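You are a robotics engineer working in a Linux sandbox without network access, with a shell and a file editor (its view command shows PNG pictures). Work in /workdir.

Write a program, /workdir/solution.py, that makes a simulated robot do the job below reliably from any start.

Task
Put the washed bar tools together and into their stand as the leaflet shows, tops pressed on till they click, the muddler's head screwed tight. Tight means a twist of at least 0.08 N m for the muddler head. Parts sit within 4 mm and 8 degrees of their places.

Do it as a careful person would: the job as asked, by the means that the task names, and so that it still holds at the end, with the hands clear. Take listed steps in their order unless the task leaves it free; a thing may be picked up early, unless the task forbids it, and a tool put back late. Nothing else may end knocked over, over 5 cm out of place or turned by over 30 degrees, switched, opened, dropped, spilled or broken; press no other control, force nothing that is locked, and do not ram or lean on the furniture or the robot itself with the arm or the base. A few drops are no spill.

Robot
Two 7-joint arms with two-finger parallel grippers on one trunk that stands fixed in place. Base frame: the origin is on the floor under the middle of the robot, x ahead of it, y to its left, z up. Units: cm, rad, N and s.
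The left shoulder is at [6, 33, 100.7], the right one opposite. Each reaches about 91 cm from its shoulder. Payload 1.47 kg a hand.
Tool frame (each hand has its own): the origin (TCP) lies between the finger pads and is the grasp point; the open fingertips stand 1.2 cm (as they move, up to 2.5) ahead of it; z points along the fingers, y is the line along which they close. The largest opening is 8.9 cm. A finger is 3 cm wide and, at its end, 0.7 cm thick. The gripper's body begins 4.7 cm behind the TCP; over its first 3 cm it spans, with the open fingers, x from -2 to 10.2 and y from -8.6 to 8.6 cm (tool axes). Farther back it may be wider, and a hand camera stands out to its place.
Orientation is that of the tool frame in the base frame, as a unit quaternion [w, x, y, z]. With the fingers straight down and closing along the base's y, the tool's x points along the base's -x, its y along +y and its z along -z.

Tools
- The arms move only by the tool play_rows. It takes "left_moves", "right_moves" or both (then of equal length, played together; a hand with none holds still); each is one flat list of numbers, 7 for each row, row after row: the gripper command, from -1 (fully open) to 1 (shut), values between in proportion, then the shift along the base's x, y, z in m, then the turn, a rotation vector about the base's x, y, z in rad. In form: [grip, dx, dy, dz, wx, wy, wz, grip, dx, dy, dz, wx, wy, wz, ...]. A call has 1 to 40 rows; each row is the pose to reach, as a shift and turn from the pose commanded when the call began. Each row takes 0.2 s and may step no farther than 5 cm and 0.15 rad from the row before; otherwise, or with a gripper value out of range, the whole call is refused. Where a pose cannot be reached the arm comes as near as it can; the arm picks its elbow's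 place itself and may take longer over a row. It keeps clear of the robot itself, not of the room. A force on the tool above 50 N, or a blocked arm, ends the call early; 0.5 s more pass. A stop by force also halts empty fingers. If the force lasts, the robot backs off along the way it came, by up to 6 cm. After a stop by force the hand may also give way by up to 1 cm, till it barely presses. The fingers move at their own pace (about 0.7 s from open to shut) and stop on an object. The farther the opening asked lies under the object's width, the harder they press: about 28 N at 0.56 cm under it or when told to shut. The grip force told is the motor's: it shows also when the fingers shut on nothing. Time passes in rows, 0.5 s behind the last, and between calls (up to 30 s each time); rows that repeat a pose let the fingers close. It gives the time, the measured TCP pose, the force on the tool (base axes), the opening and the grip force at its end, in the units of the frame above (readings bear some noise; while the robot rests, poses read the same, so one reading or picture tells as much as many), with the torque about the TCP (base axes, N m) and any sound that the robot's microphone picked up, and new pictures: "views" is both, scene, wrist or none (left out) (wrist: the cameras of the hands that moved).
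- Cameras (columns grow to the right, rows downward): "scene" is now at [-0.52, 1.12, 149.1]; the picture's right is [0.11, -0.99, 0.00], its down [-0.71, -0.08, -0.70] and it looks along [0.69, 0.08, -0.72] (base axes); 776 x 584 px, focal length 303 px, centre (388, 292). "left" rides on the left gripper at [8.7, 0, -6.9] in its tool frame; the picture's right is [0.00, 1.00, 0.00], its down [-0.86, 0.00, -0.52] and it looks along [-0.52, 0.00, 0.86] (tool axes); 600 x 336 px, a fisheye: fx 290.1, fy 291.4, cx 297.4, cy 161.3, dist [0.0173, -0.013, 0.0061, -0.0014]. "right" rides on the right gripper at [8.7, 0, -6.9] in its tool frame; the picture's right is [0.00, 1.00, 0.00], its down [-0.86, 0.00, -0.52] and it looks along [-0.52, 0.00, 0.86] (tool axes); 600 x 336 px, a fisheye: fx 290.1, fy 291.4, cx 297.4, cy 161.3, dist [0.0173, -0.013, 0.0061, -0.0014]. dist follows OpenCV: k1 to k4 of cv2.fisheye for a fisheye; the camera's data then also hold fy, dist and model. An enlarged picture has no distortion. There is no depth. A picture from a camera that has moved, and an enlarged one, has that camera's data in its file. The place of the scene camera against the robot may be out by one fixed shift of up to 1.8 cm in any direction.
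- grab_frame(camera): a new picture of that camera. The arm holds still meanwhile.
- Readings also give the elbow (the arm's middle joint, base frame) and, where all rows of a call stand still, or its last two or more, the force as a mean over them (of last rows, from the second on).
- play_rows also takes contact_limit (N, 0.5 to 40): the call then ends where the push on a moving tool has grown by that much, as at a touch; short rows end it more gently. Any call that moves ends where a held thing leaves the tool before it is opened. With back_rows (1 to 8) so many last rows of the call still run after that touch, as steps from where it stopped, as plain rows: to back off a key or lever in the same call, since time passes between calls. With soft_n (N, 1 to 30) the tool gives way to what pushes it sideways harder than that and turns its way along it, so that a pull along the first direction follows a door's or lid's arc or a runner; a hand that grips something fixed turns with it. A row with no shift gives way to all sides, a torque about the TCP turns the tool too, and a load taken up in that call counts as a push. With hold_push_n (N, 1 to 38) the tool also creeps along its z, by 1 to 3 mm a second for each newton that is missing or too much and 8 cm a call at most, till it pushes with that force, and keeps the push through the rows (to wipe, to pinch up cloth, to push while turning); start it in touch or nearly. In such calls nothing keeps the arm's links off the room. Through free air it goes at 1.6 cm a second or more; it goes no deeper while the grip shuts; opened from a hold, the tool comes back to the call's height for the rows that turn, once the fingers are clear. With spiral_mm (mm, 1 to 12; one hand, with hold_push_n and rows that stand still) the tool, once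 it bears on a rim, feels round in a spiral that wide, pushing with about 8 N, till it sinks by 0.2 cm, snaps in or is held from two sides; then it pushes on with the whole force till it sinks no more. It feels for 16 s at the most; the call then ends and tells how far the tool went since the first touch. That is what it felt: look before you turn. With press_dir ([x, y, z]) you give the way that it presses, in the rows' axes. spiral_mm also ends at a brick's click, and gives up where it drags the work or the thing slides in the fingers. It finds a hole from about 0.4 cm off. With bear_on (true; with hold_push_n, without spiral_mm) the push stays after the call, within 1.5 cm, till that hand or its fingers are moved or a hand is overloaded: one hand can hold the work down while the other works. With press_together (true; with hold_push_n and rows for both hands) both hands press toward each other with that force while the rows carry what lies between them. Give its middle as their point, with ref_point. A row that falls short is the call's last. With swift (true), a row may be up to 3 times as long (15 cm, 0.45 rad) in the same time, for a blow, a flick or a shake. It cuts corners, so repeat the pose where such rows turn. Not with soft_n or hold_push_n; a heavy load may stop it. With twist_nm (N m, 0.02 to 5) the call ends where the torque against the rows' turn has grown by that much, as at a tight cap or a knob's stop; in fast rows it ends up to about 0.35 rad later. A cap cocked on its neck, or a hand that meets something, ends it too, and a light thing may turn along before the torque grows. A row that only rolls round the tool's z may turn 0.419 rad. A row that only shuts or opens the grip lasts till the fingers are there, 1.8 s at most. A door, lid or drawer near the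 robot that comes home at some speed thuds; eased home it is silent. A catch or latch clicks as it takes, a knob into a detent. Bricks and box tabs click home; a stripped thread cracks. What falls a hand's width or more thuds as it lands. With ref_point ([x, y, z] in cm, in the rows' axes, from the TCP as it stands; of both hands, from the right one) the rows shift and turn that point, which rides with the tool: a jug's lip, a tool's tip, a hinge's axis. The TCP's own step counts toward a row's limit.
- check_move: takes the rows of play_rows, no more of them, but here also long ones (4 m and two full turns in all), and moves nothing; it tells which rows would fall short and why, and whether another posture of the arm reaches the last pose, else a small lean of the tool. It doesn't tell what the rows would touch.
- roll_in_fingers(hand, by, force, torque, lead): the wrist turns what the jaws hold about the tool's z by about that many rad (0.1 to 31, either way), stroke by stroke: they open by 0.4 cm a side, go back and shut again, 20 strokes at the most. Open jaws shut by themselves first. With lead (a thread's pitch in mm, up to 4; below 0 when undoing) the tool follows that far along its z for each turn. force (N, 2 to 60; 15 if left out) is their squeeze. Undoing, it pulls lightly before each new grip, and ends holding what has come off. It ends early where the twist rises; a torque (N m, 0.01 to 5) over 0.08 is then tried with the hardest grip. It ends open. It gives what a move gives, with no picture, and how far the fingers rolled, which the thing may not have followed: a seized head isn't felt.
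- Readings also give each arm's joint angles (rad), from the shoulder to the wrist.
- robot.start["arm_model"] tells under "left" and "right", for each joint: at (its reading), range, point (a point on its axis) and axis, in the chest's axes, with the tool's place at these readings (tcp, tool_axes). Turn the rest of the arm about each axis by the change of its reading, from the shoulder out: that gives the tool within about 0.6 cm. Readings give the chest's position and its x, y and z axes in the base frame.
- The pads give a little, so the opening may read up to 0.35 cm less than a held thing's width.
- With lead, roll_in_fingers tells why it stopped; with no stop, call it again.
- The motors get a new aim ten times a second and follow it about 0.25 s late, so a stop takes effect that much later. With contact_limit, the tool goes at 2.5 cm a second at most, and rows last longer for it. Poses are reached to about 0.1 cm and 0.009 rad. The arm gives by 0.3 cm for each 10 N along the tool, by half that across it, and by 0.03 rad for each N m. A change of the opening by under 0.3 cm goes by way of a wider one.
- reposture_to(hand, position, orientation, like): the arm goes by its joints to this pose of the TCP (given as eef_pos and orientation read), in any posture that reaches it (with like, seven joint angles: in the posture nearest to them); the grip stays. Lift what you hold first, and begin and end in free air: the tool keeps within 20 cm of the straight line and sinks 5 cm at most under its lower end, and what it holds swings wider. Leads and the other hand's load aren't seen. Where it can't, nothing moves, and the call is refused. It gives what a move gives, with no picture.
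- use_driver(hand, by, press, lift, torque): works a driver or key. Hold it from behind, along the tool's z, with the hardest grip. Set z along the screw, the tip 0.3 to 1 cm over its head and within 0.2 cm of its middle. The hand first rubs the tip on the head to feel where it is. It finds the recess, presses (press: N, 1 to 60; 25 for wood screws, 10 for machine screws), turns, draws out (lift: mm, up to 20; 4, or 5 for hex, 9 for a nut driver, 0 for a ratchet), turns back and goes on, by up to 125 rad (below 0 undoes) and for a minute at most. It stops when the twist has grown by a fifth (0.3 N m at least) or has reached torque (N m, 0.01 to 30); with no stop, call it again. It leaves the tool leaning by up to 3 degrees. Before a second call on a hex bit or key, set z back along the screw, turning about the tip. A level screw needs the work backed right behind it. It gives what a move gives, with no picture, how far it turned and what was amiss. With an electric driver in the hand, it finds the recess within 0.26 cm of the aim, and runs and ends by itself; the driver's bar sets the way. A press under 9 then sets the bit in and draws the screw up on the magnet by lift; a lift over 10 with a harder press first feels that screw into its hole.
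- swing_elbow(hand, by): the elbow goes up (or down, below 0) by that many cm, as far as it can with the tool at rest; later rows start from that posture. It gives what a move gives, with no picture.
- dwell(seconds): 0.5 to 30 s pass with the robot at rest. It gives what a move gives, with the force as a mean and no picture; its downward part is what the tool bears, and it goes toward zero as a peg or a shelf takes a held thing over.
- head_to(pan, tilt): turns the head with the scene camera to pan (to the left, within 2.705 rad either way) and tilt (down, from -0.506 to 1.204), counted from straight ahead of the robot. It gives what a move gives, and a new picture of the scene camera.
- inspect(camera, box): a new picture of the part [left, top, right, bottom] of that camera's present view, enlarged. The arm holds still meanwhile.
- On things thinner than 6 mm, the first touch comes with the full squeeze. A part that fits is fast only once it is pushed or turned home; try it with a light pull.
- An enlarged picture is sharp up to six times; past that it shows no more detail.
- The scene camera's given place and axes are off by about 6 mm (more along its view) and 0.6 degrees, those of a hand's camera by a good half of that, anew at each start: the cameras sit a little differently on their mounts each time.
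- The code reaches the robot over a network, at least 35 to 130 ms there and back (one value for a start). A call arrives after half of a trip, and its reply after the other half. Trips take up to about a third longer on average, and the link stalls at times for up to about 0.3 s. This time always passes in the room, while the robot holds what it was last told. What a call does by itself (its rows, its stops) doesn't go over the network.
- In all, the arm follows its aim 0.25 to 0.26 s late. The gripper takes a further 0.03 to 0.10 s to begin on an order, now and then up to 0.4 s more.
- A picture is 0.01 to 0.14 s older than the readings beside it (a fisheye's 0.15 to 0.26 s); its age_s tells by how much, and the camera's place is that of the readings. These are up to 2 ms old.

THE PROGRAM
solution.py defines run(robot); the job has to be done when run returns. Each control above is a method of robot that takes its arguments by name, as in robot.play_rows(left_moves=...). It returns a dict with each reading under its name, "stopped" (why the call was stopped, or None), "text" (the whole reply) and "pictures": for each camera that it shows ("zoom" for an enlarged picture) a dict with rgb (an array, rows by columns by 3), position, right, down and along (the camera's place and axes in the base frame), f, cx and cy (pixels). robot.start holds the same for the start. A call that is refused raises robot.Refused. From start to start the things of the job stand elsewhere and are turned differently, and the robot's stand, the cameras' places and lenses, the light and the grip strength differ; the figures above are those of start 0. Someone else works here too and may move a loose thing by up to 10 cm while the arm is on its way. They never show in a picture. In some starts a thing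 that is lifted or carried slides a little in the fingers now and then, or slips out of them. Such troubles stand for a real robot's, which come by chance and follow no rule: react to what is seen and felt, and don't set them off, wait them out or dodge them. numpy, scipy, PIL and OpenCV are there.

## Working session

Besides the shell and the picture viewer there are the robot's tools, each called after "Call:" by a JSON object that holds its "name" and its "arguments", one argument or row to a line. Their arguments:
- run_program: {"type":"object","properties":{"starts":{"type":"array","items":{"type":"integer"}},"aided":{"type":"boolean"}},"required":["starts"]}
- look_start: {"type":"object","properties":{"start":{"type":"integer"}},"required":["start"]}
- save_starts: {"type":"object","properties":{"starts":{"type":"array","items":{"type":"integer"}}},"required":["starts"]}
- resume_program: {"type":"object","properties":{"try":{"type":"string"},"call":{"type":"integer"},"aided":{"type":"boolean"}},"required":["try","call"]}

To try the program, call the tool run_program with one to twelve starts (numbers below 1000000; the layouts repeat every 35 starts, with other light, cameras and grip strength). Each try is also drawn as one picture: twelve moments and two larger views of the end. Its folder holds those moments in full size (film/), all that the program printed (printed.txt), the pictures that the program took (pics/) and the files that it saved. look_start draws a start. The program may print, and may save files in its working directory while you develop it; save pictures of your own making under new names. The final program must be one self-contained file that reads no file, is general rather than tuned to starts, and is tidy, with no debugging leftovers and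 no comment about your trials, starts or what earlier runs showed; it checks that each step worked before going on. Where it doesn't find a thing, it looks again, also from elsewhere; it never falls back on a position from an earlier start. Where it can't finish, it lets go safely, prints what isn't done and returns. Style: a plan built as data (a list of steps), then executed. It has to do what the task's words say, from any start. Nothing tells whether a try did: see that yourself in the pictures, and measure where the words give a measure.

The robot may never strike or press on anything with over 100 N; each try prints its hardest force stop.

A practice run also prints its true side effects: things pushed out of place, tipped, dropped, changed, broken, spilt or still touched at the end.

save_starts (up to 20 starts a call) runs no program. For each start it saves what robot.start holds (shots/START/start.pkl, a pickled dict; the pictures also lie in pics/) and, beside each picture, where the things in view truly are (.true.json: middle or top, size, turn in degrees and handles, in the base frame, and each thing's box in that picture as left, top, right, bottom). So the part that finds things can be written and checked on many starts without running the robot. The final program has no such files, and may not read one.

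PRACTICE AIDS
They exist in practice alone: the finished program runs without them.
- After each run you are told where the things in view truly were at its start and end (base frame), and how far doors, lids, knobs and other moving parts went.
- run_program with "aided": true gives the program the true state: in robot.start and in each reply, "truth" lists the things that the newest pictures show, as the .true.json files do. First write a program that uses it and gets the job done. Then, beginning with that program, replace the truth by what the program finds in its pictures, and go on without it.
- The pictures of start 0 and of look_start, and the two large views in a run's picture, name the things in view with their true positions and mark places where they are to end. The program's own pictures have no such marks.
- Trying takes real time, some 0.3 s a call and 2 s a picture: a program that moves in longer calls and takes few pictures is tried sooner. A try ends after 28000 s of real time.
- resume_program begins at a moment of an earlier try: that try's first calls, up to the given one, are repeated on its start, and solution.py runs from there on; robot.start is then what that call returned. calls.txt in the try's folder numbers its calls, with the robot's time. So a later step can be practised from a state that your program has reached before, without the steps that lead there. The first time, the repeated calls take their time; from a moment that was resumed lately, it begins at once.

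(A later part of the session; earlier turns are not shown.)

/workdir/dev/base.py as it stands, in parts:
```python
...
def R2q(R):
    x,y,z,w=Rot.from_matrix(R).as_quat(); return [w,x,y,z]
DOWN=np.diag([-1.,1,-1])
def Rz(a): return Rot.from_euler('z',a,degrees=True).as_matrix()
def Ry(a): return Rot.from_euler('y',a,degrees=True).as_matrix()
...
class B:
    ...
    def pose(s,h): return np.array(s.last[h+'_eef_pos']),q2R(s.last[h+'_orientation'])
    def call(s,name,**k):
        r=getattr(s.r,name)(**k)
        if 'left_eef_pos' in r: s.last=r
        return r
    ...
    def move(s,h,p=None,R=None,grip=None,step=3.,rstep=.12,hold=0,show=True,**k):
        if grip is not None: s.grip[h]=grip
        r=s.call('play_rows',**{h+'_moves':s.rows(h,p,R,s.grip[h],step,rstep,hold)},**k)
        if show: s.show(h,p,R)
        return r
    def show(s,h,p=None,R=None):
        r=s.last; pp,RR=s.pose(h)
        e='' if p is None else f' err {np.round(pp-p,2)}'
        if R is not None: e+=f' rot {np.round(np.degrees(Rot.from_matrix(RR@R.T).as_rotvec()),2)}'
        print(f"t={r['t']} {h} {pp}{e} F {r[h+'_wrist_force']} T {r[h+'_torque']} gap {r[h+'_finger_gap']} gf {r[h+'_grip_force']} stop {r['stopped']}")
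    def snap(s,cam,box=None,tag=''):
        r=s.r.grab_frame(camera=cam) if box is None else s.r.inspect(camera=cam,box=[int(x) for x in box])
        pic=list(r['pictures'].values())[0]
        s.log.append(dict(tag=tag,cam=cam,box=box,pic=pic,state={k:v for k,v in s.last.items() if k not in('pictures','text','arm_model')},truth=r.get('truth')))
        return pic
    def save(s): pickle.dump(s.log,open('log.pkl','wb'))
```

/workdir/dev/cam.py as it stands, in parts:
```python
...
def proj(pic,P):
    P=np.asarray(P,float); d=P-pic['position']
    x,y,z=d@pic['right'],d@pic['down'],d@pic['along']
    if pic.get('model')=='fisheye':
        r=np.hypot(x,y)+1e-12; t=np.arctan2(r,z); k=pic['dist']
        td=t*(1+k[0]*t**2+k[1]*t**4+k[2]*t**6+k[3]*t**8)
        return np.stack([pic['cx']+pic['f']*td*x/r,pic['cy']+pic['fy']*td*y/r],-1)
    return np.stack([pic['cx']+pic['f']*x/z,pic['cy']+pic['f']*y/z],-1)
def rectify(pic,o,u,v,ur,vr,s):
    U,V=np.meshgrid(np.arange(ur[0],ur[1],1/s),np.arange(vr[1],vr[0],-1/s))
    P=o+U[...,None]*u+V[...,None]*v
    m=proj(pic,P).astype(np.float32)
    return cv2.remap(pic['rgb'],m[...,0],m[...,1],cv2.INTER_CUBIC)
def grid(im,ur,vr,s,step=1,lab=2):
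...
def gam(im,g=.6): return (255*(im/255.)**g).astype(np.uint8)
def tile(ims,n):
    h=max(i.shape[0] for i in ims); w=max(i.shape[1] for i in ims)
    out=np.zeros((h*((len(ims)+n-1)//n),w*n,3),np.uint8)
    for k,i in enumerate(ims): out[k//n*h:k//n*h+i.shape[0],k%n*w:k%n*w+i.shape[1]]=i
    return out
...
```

View /tmp/a.png

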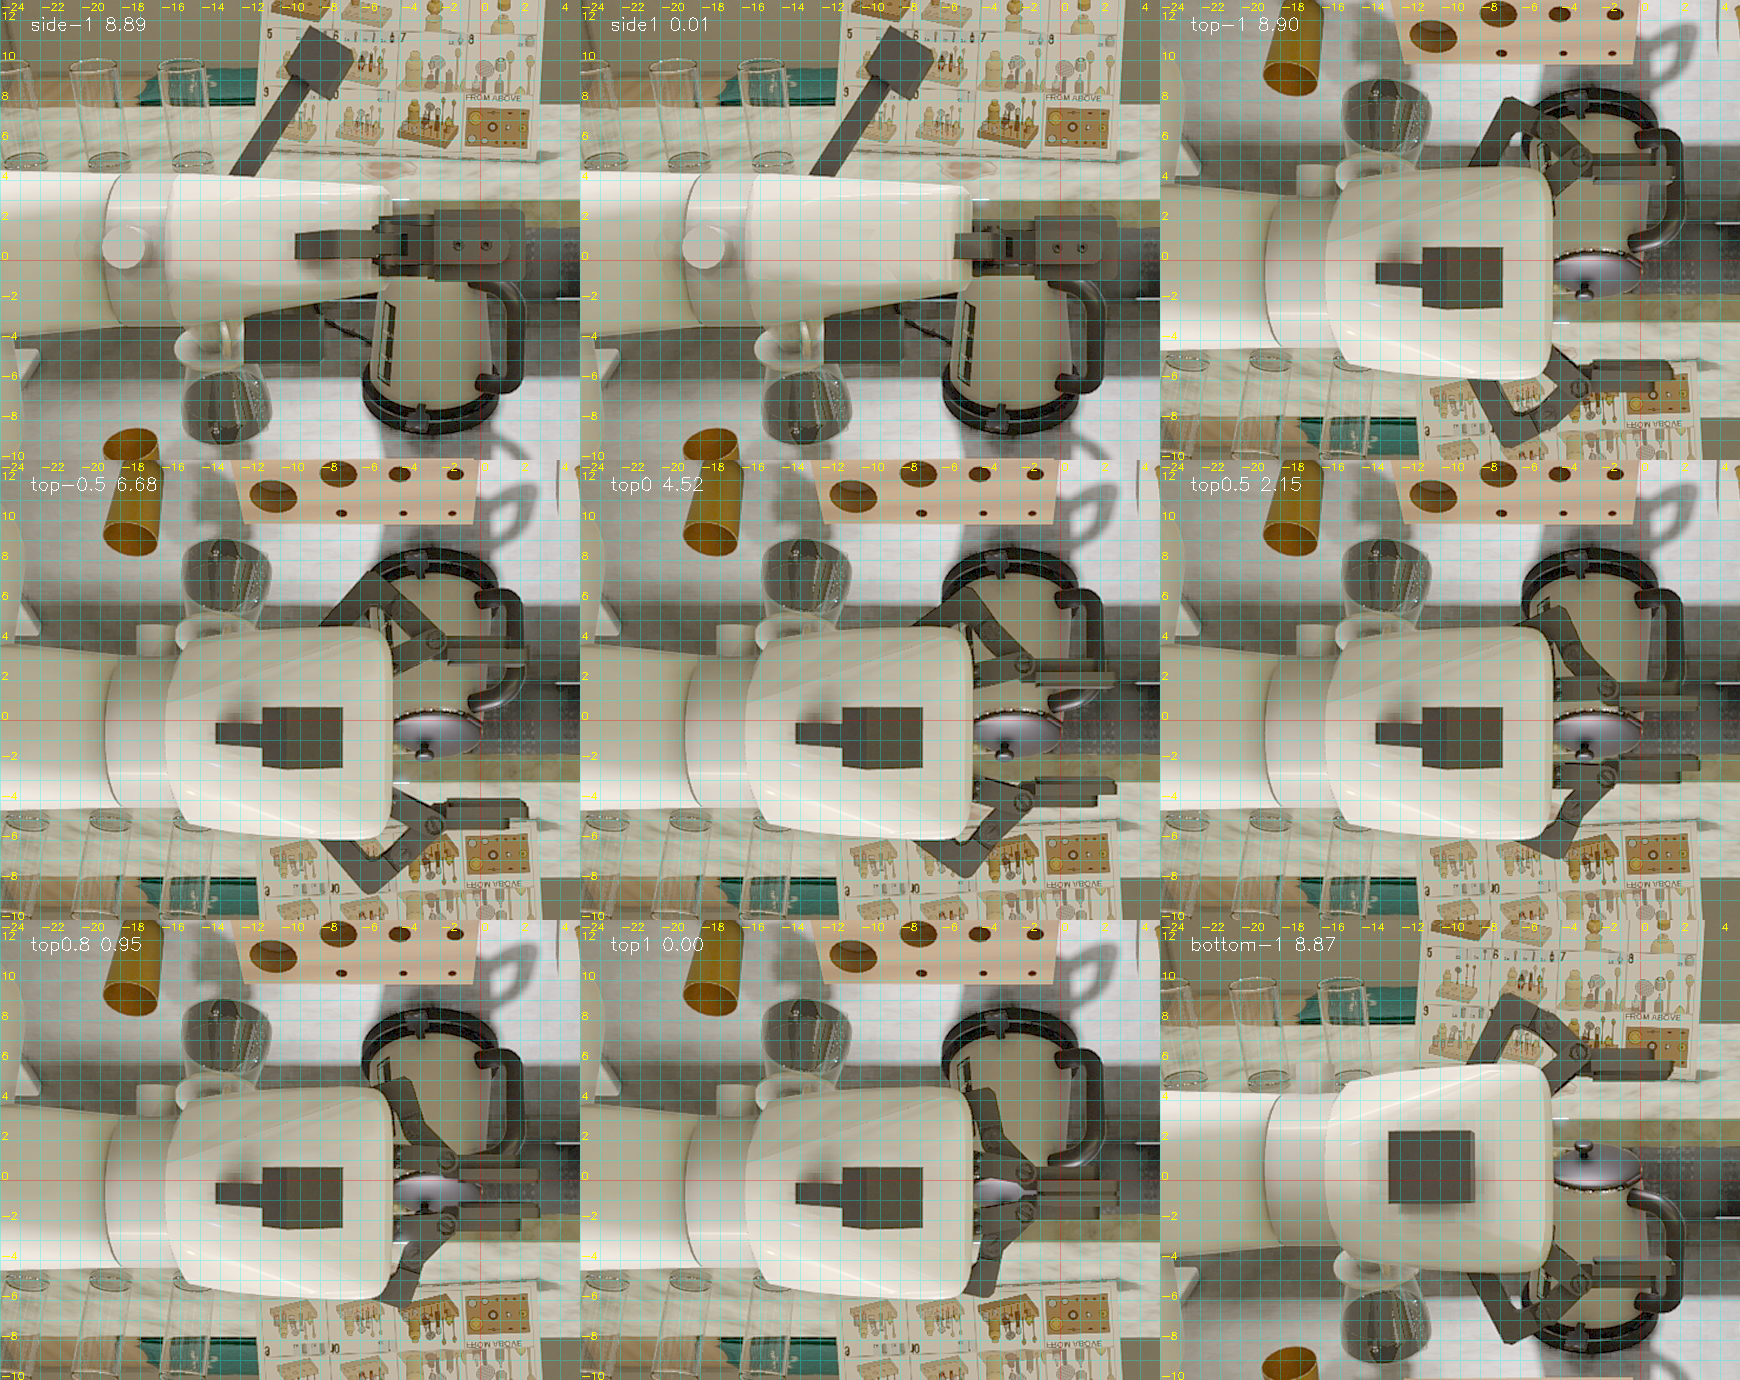

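```bash
cd /workdir; cat > dev/e3.py <<'EOF'
def top(yaw,pitch):
    # camera on the upper / far side; fingers point along heading yaw, pitched from the vertical
    return Rz(yaw)@Ry(-pitch)@Rz(180)@DOWN
def run(robot):
    b=B(robot)
    def rp(h,p,R,like):
        try:
            b.call('reposture_to',hand=h,position=[float(a) for a in p],orientation=[float(a) for a in R2q(R)],like=like)
        except robot.Refused as e: print('refused',e)
        b.show(h,p,R); print(b.last[h+'_joint angles'],b.last[h+'_elbow'])
    def go(h,p,R):
        b.move(h,p,R,hold=2); print('   ',b.last[h+'_joint angles'],b.last[h+'_elbow'])
    def zoom(h,P,half,tag):
        p,R=b.pose(h); d=R.T@(np.array(P)-p)-np.array([8.7,0,-6.9])
        x,y,z=d[1],d@[-.856,0,-.517],d@[-.517,0,.856]
        r=np.hypot(x,y); t=np.arctan2(r,z); u,v=297.4+290*t*x/r,161.3+291*t*y/r
        w=max(50,290*half/np.linalg.norm(d))
        box=[max(0,u-w),max(0,v-w),min(600,u+w),min(336,v+w)]
        if box[2]-box[0]>20 and box[3]-box[1]>20: b.snap(h,box,tag)
    rp('left',[40,35,112],top(0,45),[0,0,0,1.8,0,2.2,0])
    rp('right',[40,-35,112],top(0,45),[0,0,0,1.8,0,2.2,0])
    for i,(p,R) in enumerate([([68,6,104],top(-20,45)),([60,6,102],top(-20,60)),([70,14,104],top(-45,40)),([66,2,105],top(10,40))]):
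        go('left',p,R); b.snap('left',None,f'Lw{i}'); zoom('left',[70,6.5,83.6],15,f'Lstand{i}')
    things={'body':([74.8,28.6,84.9],6.5),'bottle':([57.2,33.4,84.8],6.5),'handle':([54.1,17.4,86.9],8),'large':([55.3,1.9,83.3],5),'small':([57.1,9.2,82.7],4.5),'top':([66.2,27.8,82.5],4.5),'cap':([55.3,22.9,81],3)}
    go('left',[40,20,108],top(-10,60))
    for i,(p,R) in enumerate([([38,20,92],top(0,90)),([42,8,92],top(0,85))]):
        go('left',p,R); b.snap('left',None,f'Ls{i}')
        for k,(P,hf) in things.items():
            if (i==0)==(P[1]>15): zoom('left',P,hf,k)
    go('left',[40,20,108],top(-10,60))
    go('left',[40,40,112],top(0,45))
    for i,(p,R) in enumerate([([68,4,104],top(30,45)),([60,2,102],top(20,60)),([66,-20,106],top(10,40)),([52,-20,102],top(10,60))]):
        go('right',p,R); b.snap('right',None,f'Rw{i}')
        if i<2: zoom('right',[70,6.5,83.6],15,f'Rstand{i}')
        else: zoom('right',[65,-21,83.6],15,f'Rrack{i}')
    go('right',[40,-20,104],top(0,70))
    go('right',[40,-14,92],top(0,90)); b.snap('right',None,'Rs')
    for k,(P,hf) in {'reamer':([53.3,-5.9,86.3],7.5),'head':([58.6,-8.3,81.3],3),'pourer':([54.3,-16,85],3),'pick':([59.7,-16.8,86.5],4),'stirrer':([70.5,-18.2,91],9),'julep':([76,-22.5,89],6.5)}.items(): zoom('right',P,hf,k)
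    b.save()
EOF
cat dev/base.py dev/e3.py > solution.py
```

```text
(no output)
```

Call:
{"name": "run_program", "arguments": {
  "starts": [0],
  "aided": true
}}

```text
start 0: the program ran to its end; ended at 49 s after 49 calls; force stops 0; side effects: none; picture: runs/005_start0/film.png
truly, at the start (base frame, cm): brass shaker body middle [74.8, 28.6, 84.9], turned -86.0 degrees; bitters bottle middle [57.2, 33.4, 84.8], turned -75.0 degrees; wooden muddler handle middle [54.1, 17.4, 86.9], turned -72.0 degrees; large thimble measure middle [55.3, 1.9, 83.3], turned 49.0 degrees; small thimble measure middle [57.1, 9.2, 82.7], turned 44.0 degrees; brass stirrer middle [70.5, -18.2, 89.9], turned -98.0 degrees; brass stirrer middle [69.6, -25.2, 89.9], turned -98.0 degrees; cocktail pick middle [65.1, -17.6, 85.1], turned -98.0 degrees; cocktail pick middle [59.7, -16.8, 85.1], turned -98.0 degrees; cocktail pick middle [64.1, -24.5, 85.1], turned -98.0 degrees; cocktail pick middle [58.8, -23.8, 85.1], turned -98.0 degrees; julep strainer middle [76.0, -22.5, 87.6], turned -98.0 degrees; lemon reamer middle [53.3, -5.9, 86.3], turned -1.0 degrees; brass strainer top middle [66.2, 27.8, 82.5], turned 175.0 degrees; brass shaker cap middle [55.3, 22.9, 81.0], turned 91.0 degrees; muddler head middle [58.6, -8.3, 81.3], turned 62.0 degrees
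truly, at the end (base frame, cm): brass shaker body middle [74.8, 28.6, 84.9], turned -86.0 degrees; bitters bottle middle [57.2, 33.4, 84.8], turned -75.0 degrees; wooden muddler handle middle [54.1, 17.4, 86.9], turned -72.0 degrees; large thimble measure middle [55.3, 1.9, 83.3], turned 49.0 degrees; small thimble measure middle [57.1, 9.2, 82.7], turned 44.0 degrees; brass stirrer middle [70.5, -18.2, 89.9], turned -98.0 degrees; brass stirrer middle [69.6, -25.2, 89.9], turned -98.0 degrees; cocktail pick middle [65.1, -17.6, 85.1], turned -98.0 degrees; cocktail pick middle [59.7, -16.8, 85.1], turned -98.0 degrees; cocktail pick middle [64.1, -24.5, 85.1], turned -98.0 degrees; cocktail pick middle [58.8, -23.8, 85.1], turned -98.0 degrees; julep strainer middle [76.0, -22.5, 87.6], turned -98.0 degrees; lemon reamer middle [53.3, -5.9, 86.3], turned -1.0 degrees; brass strainer top middle [66.2, 27.8, 82.5], turned 175.0 degrees; brass shaker cap middle [55.3, 22.9, 81.0], turned 91.0 degrees; muddler head middle [58.6, -8.3, 81.3], turned 62.0 degrees
39.96  20.27 107.98] err [-0.04  0.27 -0.02] rot [-0.18 -0.12 -0.04] F [0.1, 0.2, 0.0] T [0.01, 0.01, 0.0] gap 8.89 gf 0.1 stop None
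    [-1.211, -1.346, 0.604, 2.705, -1.581, -1.279, 1.918] [-0.92, 5.92, 111.53]
t=25.7 left [38.4  19.89 94.11] err [ 0.4  -0.11  2.11] rot [ 0.32  4.13 -1.3 ] F [0.4, 0.5, 0.1] T [-0.01, 0.02, 0.04] gap 8.89 gf 0.0 stop None
    [0.517, -0.611, 0.394, 3.159, -2.147, 0.983, 2.817] [-5.94, 37.62, 127.53]
t=28.3 left [41.96  8.14 91.95] err [-0.04  0.14 -0.05] rot [-0.08 -0.06  0.08] F [0.8, -0.3, -0.3] T [0.0, 0.02, -0.01] gap 8.89 gf 0.1 stop None
    [0.534, 0.0, 0.545, 2.756, -2.0, 1.314, 2.794] [8.63, 28.47, 130.11]
t=31.0 left [ 40.1   20.01 108.01] err [0.1  0.01 0.01] rot [0.19 0.01 0.04] F [0.0, 0.3, -1.7] T [-0.01, 0.0, 0.01] gap 8.89 gf 0.1 stop None
    [0.565, -1.068, -0.213, 2.923, -1.063, 0.394, 1.005] [-13.01, 46.2, 119.28]
t=33.4 left [ 39.87  39.96 112.07] err [-0.13 -0.04  0.07] rot [-0.21  0.08 -0.09] F [-0.2, -0.3, -0.2] T [0.01, 0.0, 0.04] gap 8.89 gf 0.2 stop None
    [0.576, -1.283, -0.545, 2.653, -0.801, 0.967, 0.398] [-14.92, 49.88, 113.04]
t=37.8 right [ 68.1   4.1 104. ] err [0.1 0.1 0. ] rot [-0.08  0.3  -0.  ] F [-0.6, 0.4, 0.3] T [0.01, 0.02, 0.0] gap 8.88 gf 0.0 stop None
    [-1.772, -0.641, 2.103, 1.611, 1.025, 0.515, -0.614] [14.68, -14.46, 122.5]
t=39.7 right [ 60.01   1.94 102.17] err [ 0.01 -0.06  0.17] rot [ 0.17 -0.18  0.03] F [-0.6, -0.7, -1.3] T [-0.02, 0.02, -0.01] gap 8.88 gf 0.0 stop None
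    [-2.004, -0.293, 2.793, 2.037, 1.175, -0.363, -0.822] [13.45, -21.74, 127.47]
t=42.8 right [ 65.87 -20.04 106.01] err [-0.13 -0.04  0.01] rot [-0.08 -0.15 -0.02] F [0.1, 1.0, -1.2] T [-0.03, 0.03, 0.0] gap 8.88 gf 0.0 stop None
    [-1.482, -0.469, 1.562, 1.997, 0.871, 0.546, -0.543] [9.99, -19.47, 126.98]
t=44.9 right [ 52.2  -19.97 101.85] err [ 0.2   0.03 -0.15] rot [-0.04  0.12 -0.08] F [-0.3, -0.2, 0.8] T [-0.03, 0.02, -0.02] gap 8.88 gf 0.1 stop None
    [-0.679, -0.642, 1.096, 2.519, 2.107, 0.188, -1.557] [-2.99, -19.87, 125.5]
t=47.1 right [ 39.89 -20.03 104.03] err [-0.11 -0.03  0.03] rot [-0.04  0.11  0.25] F [0.0, -0.1, -0.2] T [-0.03, 0.03, -0.02] gap 8.88 gf 0.1 stop None
    [-0.161, -0.977, 1.058, 2.775, 2.29, -0.169, -1.332] [-15.89, -24.79, 119.3]
t=48.6 right [ 39.97 -16.31  96.27] err [-0.03 -2.31  4.27] rot [ 0.24  7.38 -0.24] F [-0.1, 0.5, -0.1] T [-0.01, 0.01, -0.01] gap 8.88 gf 0.0 stop None
    [-0.405, -1.518, 1.763, 2.747, 2.805, 0.016, -1.073] [-18.85, -16.92, 101.22]
```

```bash
cd /workdir; head -20 runs/005*/printed.txt | cut -c1-200; cd dev; python3 -c "
from cam import *
L=pickle.load(open('../runs/005_start0/log.pkl','rb'))
ims=[]
for e in L:
    im=cv2.resize(gam(e['pic']['rgb'],.7),None,fx=.5,fy=.5,interpolation=cv2.INTER_AREA)
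    cv2.putText(im,e['tag'],(5,15),0,.5,(255,255,255)); ims.append(im)
save(tile(ims,6))
"
```

```text
t=2.9 left [ 40.01  35.06 112.01] err [0.01 0.06 0.01] rot [-0.09  0.08  0.21] F [-0.6, 0.5, 0.3] T [0.04, -0.01, -0.01] gap 8.89 gf 0.1 stop None
[-0.663, -1.169, 0.358, 2.681, 0.764, 0.935, -0.641] [-12.5, 16.21, 116.74]
t=6.0 right [ 39.97 -35.02 111.93] err [-0.03 -0.02 -0.07] rot [ 0.04 -0.18 -0.11] F [0.3, -0.5, -0.4] T [0.02, 0.0, -0.02] gap 8.88 gf 0.1 stop None
[-0.658, -1.175, 0.354, 2.686, 0.768, 0.93, -0.646] [-12.88, -16.09, 116.42]
t=9.7 left [ 68.17   5.87 104.06] err [ 0.17 -0.13  0.06] rot [-0.42 -0.19  0.14] F [0.4, -0.2, -0.2] T [-0.02, 0.02, -0.02] gap 8.89 gf 0.1 stop None
    [-1.714, -0.497, 2.021, 1.833, 0.922, 0.38, -0.546] [12.87, 17.82, 125.44]
t=12.0 left [ 59.86   5.98 101.97] err [-0.14 -0.02 -0.03] rot [0.5  0.12 0.06] F [0.1, 0.4, 0.4] T [0.0, 0.03, -0.02] gap 8.89 gf 0.1 stop None
    [-2.403, -0.11, 3.049, 2.309, 0.724, -0.391, -0.531] [12.65, 27.62, 129.28]
t=17.1 left [ 69.86  14.3  103.87] err [-0.14  0.3  -0.13] rot [-0.28  0.06 -0.3 ] F [-0.4, -0.2, 0.5] T [-0.02, 0.01, 0.02] gap 8.89 gf 0.0 stop None
    [-2.864, -1.014, 2.306, 0.489, -1.902, -1.318, 2.251] [32.77, 29.5, 113.19]
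t=19.7 left [ 66.9    5.23 104.76] err [ 0.9   3.23 -0.24] rot [-1.000e-02 -5.400e-01 -1.588e+01] F [0.0, 0.6, 0.1] T [0.02, 0.0, 0.01] gap 8.89 gf 0.0 stop None
    [-2.248, -1.237, 1.196, 0.82, -1.511, -1.363, 3.06] [26.54, 14.97, 112.34]
t=23.0 left [ 39.96  20.27 107.98] err [-0.04  0.27 -0.02] rot [-0.18 -0.12 -0.04] F [0.1, 0.2, 0.0] T [0.01, 0.01, 0.0] gap 8.89 gf 0.1 stop None
    [-1.211, -1.346, 0.604, 2.705, -1.581, -1.279, 1.918] [-0.92, 5.92, 111.53]
t=25.7 left [38.4  19.89 94.11] err [ 0.4  -0.11  2.11] rot [ 0.32  4.13 -1.3 ] F [0.4, 0.5, 0.1] T [-0.01, 0.02, 0.04] gap 8.89 gf 0.0 stop None
    [0.517, -0.611, 0.394, 3.159, -2.147, 0.983, 2.817] [-5.94, 37.62, 127.53]
t=28.3 left [41.96  8.14 91.95] err [-0.04  0.14 -0.05] rot [-0.08 -0.06  0.08] F [0.8, -0.3, -0.3] T [0.0, 0.02, -0.01] gap 8.89 gf 0.1 stop None
    [0.534, 0.0, 0.545, 2.756, -2.0, 1.314, 2.794] [8.63, 28.47, 130.11]
t=31.0 left [ 40.1   20.01 108.01] err [0.1  0.01 0.01] rot [0.19 0.01 0.04] F [0.0, 0.3, -1.7] T [-0.01, 0.0, 0.01] gap 8.89 gf 0.1 stop None
    [0.565, -1.068, -0.213, 2.923, -1.063, 0.394, 1.005] [-13.01, 46.2, 119.28]
```

View /tmp/a.png

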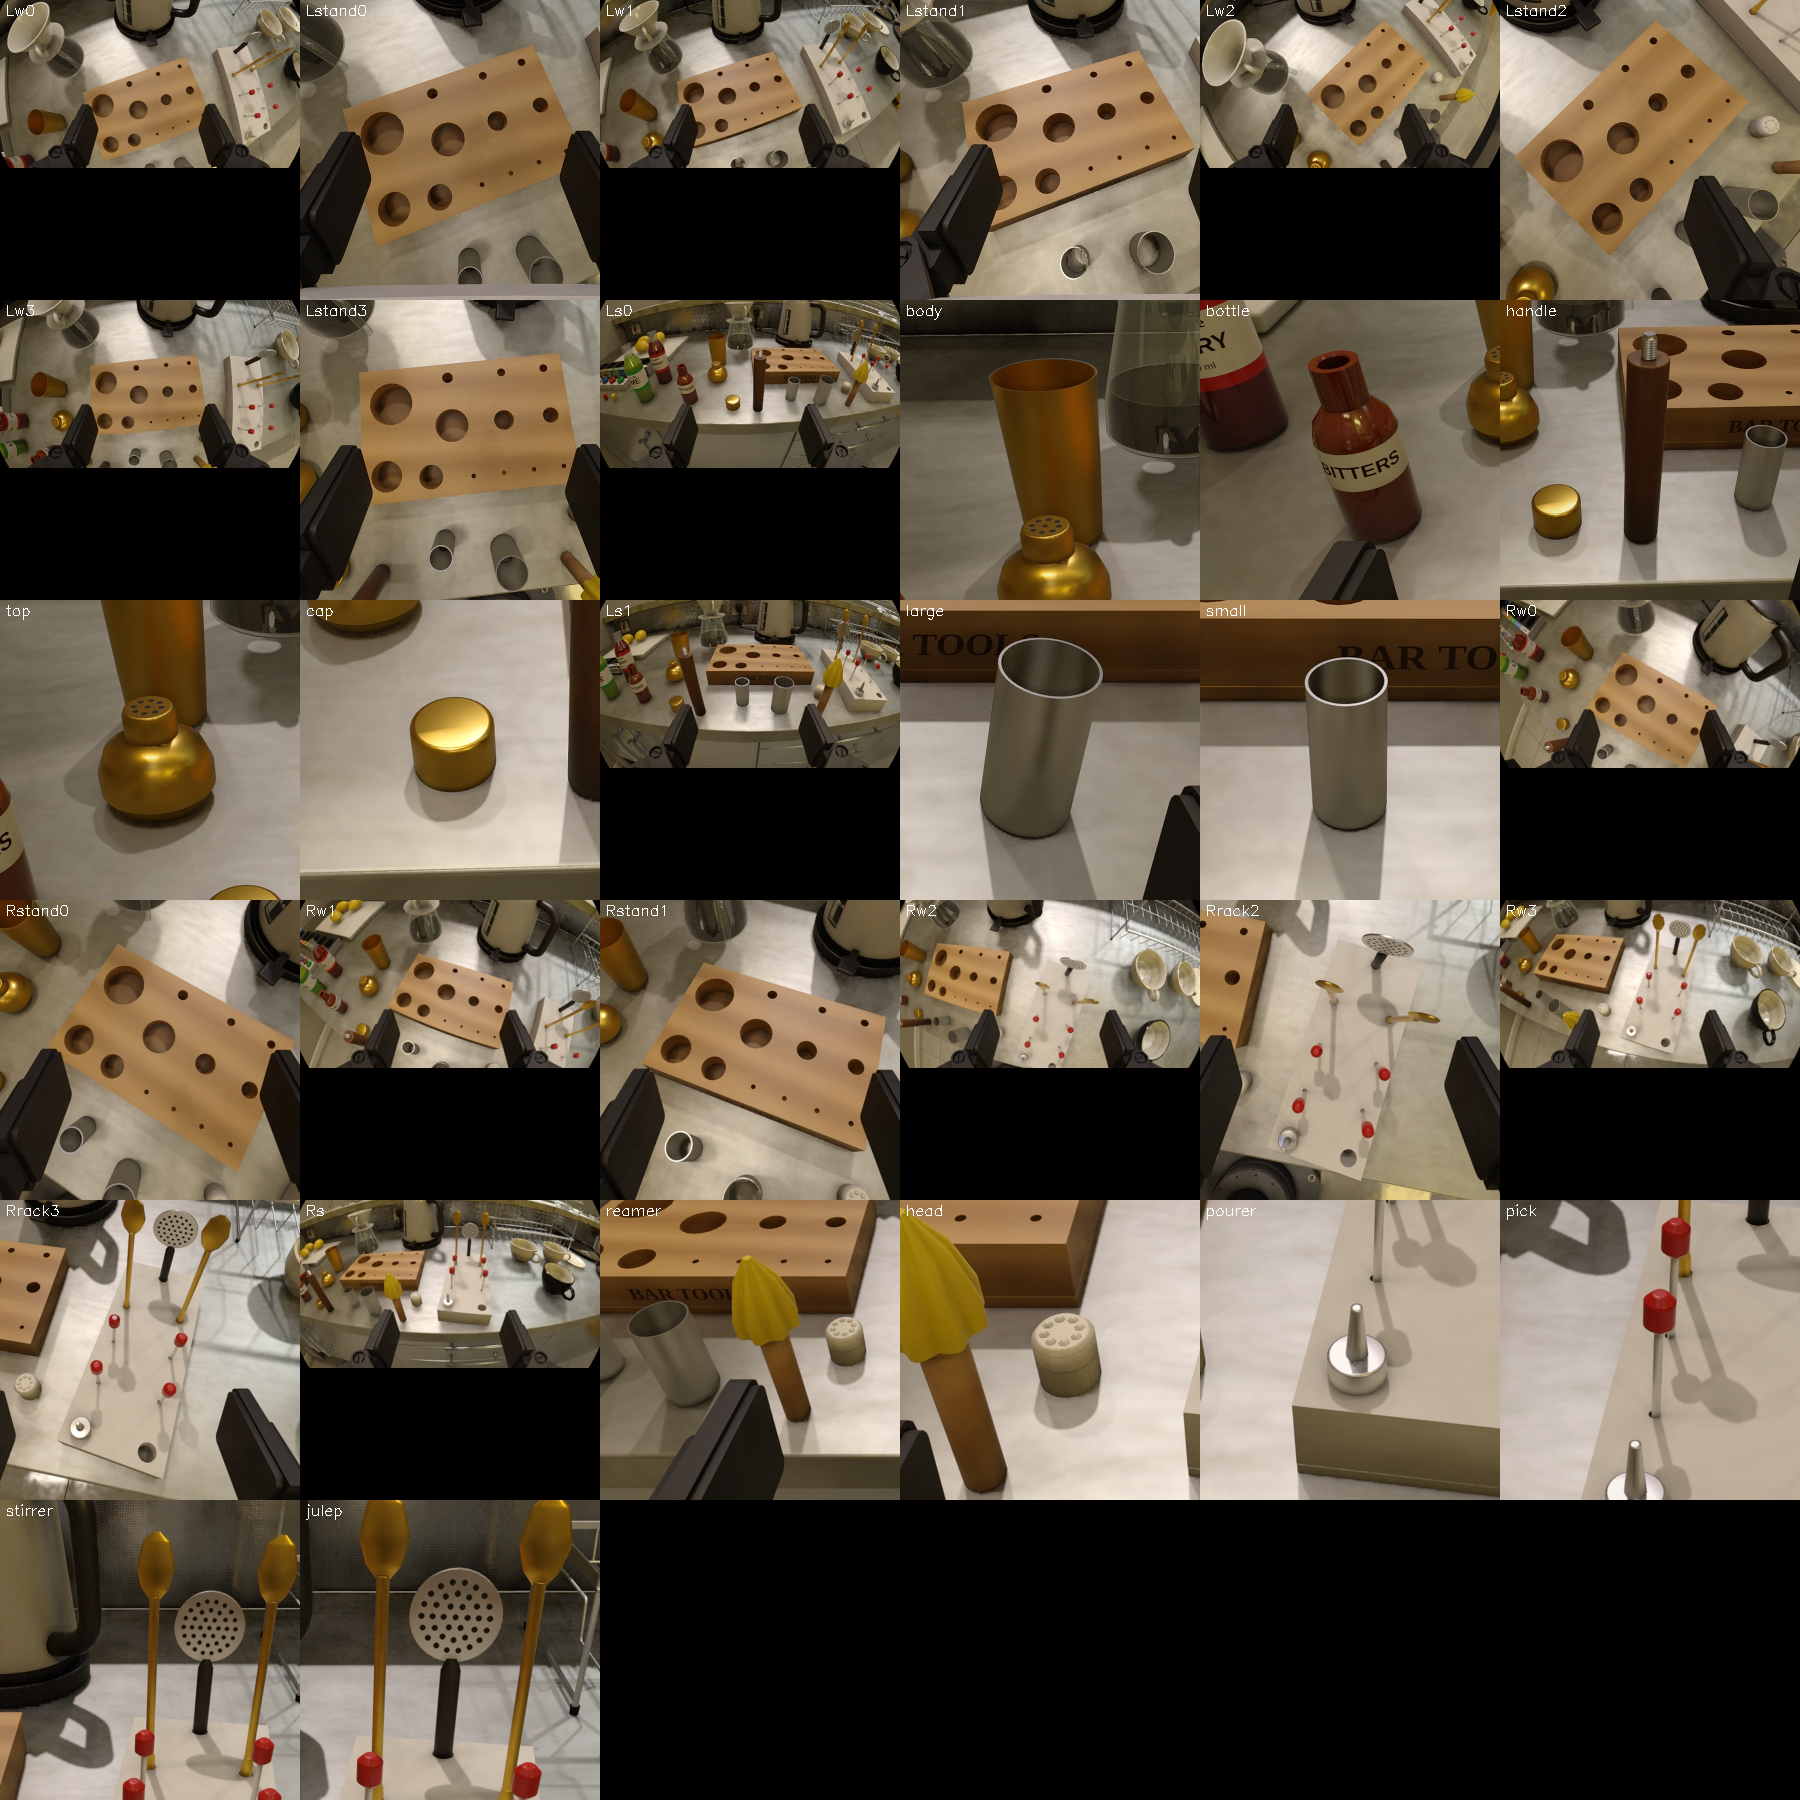

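```bash
cd /workdir/dev; cat > g1.py <<'EOF'
from cam import *
from base import *
from scipy.optimize import least_squares
from scipy.ndimage import map_coordinates, gaussian_filter
L=pickle.load(open('../runs/005_start0/log.pkl','rb'))+pickle.load(open('../runs/003_start0/log.pkl','rb'))
V=[e for e in L if 'stand' in e['tag'] and e['cam']!='scene' or e['tag'] in('wz0','wz2','wz3','wz4')]
def corr(pic,c):
    A=np.column_stack([pic['right'],pic['down'],pic['along']])
    U,_,Vt=np.linalg.svd(A); A=U@Vt
    B=A@Rot.from_rotvec(c[3:6]).as_matrix()
    o=dict(pic); o['position']=pic['position']+A@c[:3]; o['right'],o['down'],o['along']=B.T
    if len(c)>6: o['f']=pic['f']*(1+c[6])
    return o
if __name__=='__main__':
    ims=[]
    for e in V[:3]+V[4:7]:
        ur,vr=(-22,10),(60,82)
        im=grid(rectify(e['pic'],np.array([0,0,83.6]),np.array([0,-1,0]),np.array([1,0,0]),ur,vr,20),ur,vr,20); ims.append(im)
    save(tile(ims,3))
EOF
python3 g1.py
```

```text
(no output)
```

View /tmp/a.png

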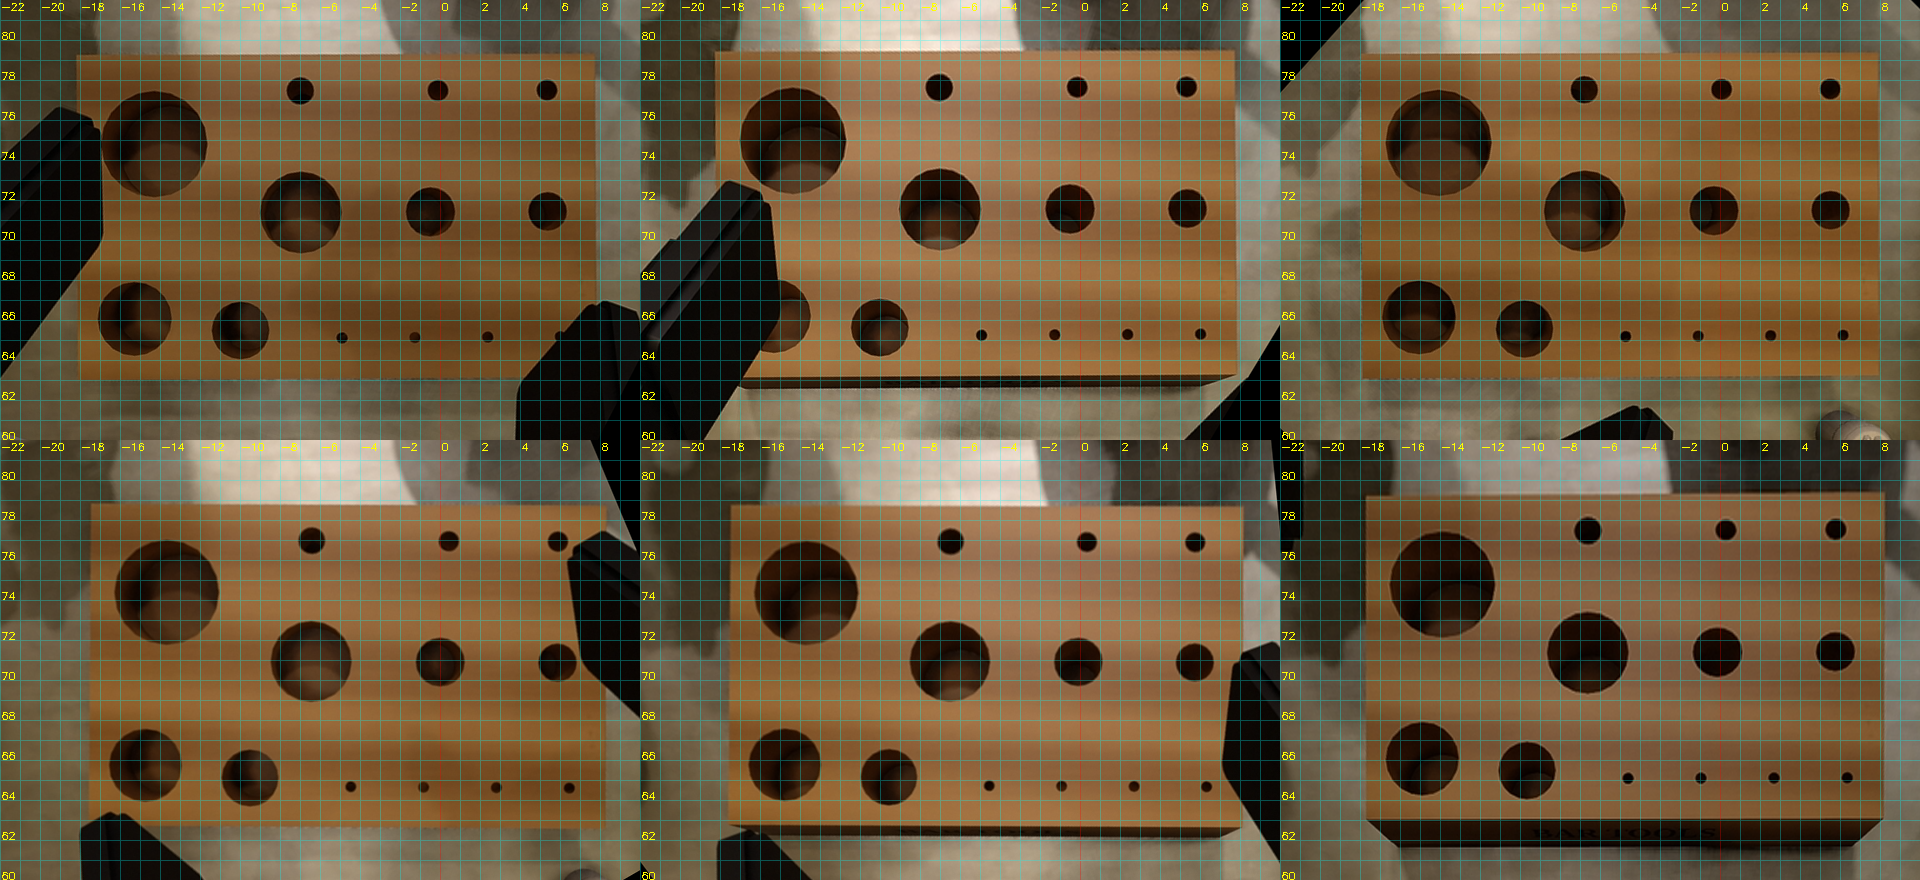

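```bash
cd /workdir/dev; cat > g2.py <<'EOF'
from g1 import *
H=np.array([[74.8,14.2,2.62],[77.5,6.9,.67],[77.5,0,.5],[77.5,-5.5,.5],[71.4,6.9,2.02],[71.4,.4,1.22],[71.4,-5.5,.95],[66,15.2,1.82],[65.5,9.9,1.42],[65.1,4.9,.27],[65.1,1.2,.27],[65.1,-2.4,.27],[65.1,-6.1,.27]])
def unproj(pic,uv,z):
    d=pic['along']+np.outer((uv[:,0]-pic['cx'])/pic['f'],pic['right'])+np.outer((uv[:,1]-pic['cy'])/pic['f'],pic['down'])
    return pic['position']+d*((z-pic['position'][2])/d[:,2])[:,None]
obs=[]
for vi,e in enumerate(V):
    pic=e['pic']; g=gaussian_filter(pic['rgb'][...,0].astype(float),.6)
    # coarse shift
    best=None; a=np.linspace(0,2*np.pi,48,endpoint=False); N=np.c_[np.cos(a),np.sin(a),0*a]
    def samp(P): uv=proj(pic,P); return map_coordinates(g,[uv[...,1],uv[...,0]],order=1,mode='nearest')
    for dx in np.arange(-.9,.9,.05):
      for dy in np.arange(-.9,.9,.05):
        C=np.c_[H[:,0]+dx,H[:,1]+dy,np.full(13,83.6)][:,None]
        s=(samp(C+N*(H[:,2,None,None]+.08))-samp(C+N*(H[:,2,None,None]-.08))).sum()
        if best is None or s>best[0]: best=(s,dx,dy)
    for k,(x,y,r) in enumerate(H):
        C=np.array([x+best[1],y+best[2],83.6]); t=np.arange(-.2,.2,.01)
        P=C+N[:,None]*(r+t)[None,:,None]; s=samp(P); d=np.gradient(s,axis=1); j=d.argmax(1)
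        w=np.clip(d-d.max(1,keepdims=True)*.5,0,None)*(np.abs(np.arange(len(t))[None]-j[:,None])<8)
        tt=(w*t).sum(1)/(w.sum(1)+1e-9); ok=(s[:,-1]-s[:,0]>20)&(j>3)&(j<len(t)-4)
        if ok.mean()>.85: obs.append((vi,k,proj(pic,C+N*(r+tt)[:,None])[ok]))
def res(x,usef):
    Hh=x[:39].reshape(13,3); z=x[39]; c={'left':x[40:47].copy(),'right':x[47:54].copy()}
    if not usef: c['left'][6]=c['right'][6]=0
    P=[corr(e['pic'],c[e['cam']]) for e in V]; out=[]
    for vi,k,uv in obs:
        Q=unproj(P[vi],uv,z); out.append(np.hypot(*(Q[:,:2]-Hh[k,:2]).T)-Hh[k,2])
    return np.r_[np.concatenate(out),x[40:54]*np.tile([.03,.03,.03,1,1,1,1],2)]
for usef in(0,1):
    s=least_squares(res,np.r_[H.ravel(),83.6,np.zeros(14)],args=(usef,),loss='soft_l1',f_scale=.02,x_scale='jac')
    x=s.x; print('rms',s.fun.std(),'z',x[39]); print(x[40:47].round(4),x[47:54].round(4))
    if not usef: print(x[:39].reshape(13,3).round(3)); pickle.dump(x,open('cal0.pkl','wb'))
    # per view residual shift
    Hh=x[:39].reshape(13,3)
    for vi,e in enumerate(V):
        p=corr(e['pic'],x[40:47] if e['cam']=='left' else x[47:54]); A=[];b=[]
        for v,k,uv in obs:
            if v==vi:
                Q=unproj(p,uv,x[39])[:,:2]-Hh[k,:2]; r=np.hypot(*Q.T); A.append(Q/r[:,None]); b.append(r-Hh[k,2])
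        A=np.vstack(A);b=np.concatenate(b); print(e['tag'],len(b),np.linalg.lstsq(A,b,rcond=None)[0].round(3),b.std().round(3))
EOF
python3 g2.py
```

```text
rms 0.01861480234045251 z 84.02583018362786
[-0.0168  0.2488 -0.0249  0.0044  0.0072  0.0053 -0.    ] [-0.1698 -0.2466 -0.1179  0.0076 -0.0013 -0.0027  0.    ]
[[ 7.4633e+01  1.4028e+01  2.5920e+00]
 [ 7.7216e+01  6.8210e+00  6.6000e-01]
 [ 7.7198e+01  2.3000e-02  5.0000e-01]
 [ 7.7185e+01 -5.3760e+00  5.0000e-01]
 [ 7.1213e+01  6.8350e+00  1.9940e+00]
 [ 7.1199e+01  4.3700e-01  1.2000e+00]
 [ 7.1186e+01 -5.3610e+00  9.4200e-01]
 [ 6.6038e+01  1.5042e+01  1.7990e+00]
 [ 6.5423e+01  9.8470e+00  1.4010e+00]
 [ 6.5012e+01  4.8510e+00  2.6300e-01]
 [ 6.5002e+01  1.2530e+00  2.6700e-01]
 [ 6.4994e+01 -2.3450e+00  2.6600e-01]
 [ 6.4983e+01 -5.9460e+00  2.6500e-01]]
Lstand0 572 [0.007 0.   ] 0.011
Lstand1 576 [-0.009  0.024] 0.021
Lstand2 624 [ 0.004 -0.012] 0.012
Lstand3 624 [-0.003 -0.012] 0.011
Rstand0 575 [0.013 0.006] 0.013
Rstand1 508 [-0.016 -0.004] 0.014
wz0 623 [0.005 0.003] 0.011
wz2 622 [0.033 0.034] 0.036
wz3 620 [-0.007 -0.02 ] 0.018
wz4 624 [-0.021 -0.003] 0.019
rms 0.018467556981959666 z 84.027815568014
[-0.0139  0.2631  0.0969  0.0048  0.0071  0.0053 -0.0039] [-0.1615 -0.2843  0.2245  0.0064 -0.0016 -0.0027 -0.0116]
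Lstand0 572 [0.008 0.   ] 0.013
Lstand1 576 [-0.009  0.025] 0.021
Lstand2 624 [ 0.004 -0.012] 0.012
Lstand3 624 [-0.003 -0.012] 0.011
Rstand0 575 [0.012 0.006] 0.012
Rstand1 508 [-0.016 -0.004] 0.014
wz0 623 [0.006 0.003] 0.011
wz2 622 [0.03  0.033] 0.035
wz3 620 [-0.007 -0.019] 0.018
wz4 624 [-0.021 -0.004] 0.019
```

```bash
cd /workdir/dev; cat > g3.py <<'EOF'
from g1 import *
x=pickle.load(open('cal0.pkl','rb')); C={'left':x[40:47],'right':x[47:54]}
T={'body':([74.8,28.6],11),'bottle':([57.2,33.4],11),'handle':([54.1,17.4],15),'large':([55.3,1.9],8),'small':([57.1,9.2],7),'top':([66.2,27.8],6.5),'cap':([55.3,22.9],4),
'reamer':([53.3,-5.9],14),'head':([58.6,-8.3],4),'pourer':([54.35,-16.05],9),'pick':([59.7,-16.8],11),'stirrer':([70.5,-18.2],21),'julep':([76,-22.5],16)}
D={e['tag']:e for e in L}
def side(k,ur,vr,s):
    e=D[k]; pic=corr(e['pic'],C[e['cam']]); o=np.r_[T[k][0],80.]
    d=o-pic['position']; print(k,'elev',np.degrees(np.arctan2(-d[2]-sum(vr)/2,np.hypot(d[0],d[1]))).round(1)); d[2]=0; d/=np.linalg.norm(d); u=np.cross(d,[0,0,1])
    return grid(gam(rectify(pic,o,u,np.array([0,0,1]),ur,vr,s),.65),ur,vr,s,1,1)
if __name__=='__main__':
    save(np.hstack([side(k,(-w,w),(-1.5,14.5),60) for k,w in (('body',3.5),('bottle',2.6),('handle',1.8),('reamer',2.4),('top',3.5))]))
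    save(np.hstack([side('cap',(-2.2,2.2),(-1.5,4.5),120),side('head',(-2,2),(-1.5,4.5),120),side('pourer',(-1.6,1.6),(2.5,8.5),120),side('pick',(-1,1),(4,10),120),side('stirrer',(-3,3),(2,20),40),side('julep',(-3,3),(3,15),60)]),'/tmp/b.png')
EOF
python3 g3.py
```

```text
body elev 20.7
bottle elev 30.1
handle elev 36.6
reamer elev 42.0
top elev 25.2
cap elev 42.5
head elev 43.8
pourer elev 45.6
pick elev 36.8
stirrer elev 22.5
julep elev 22.0
```

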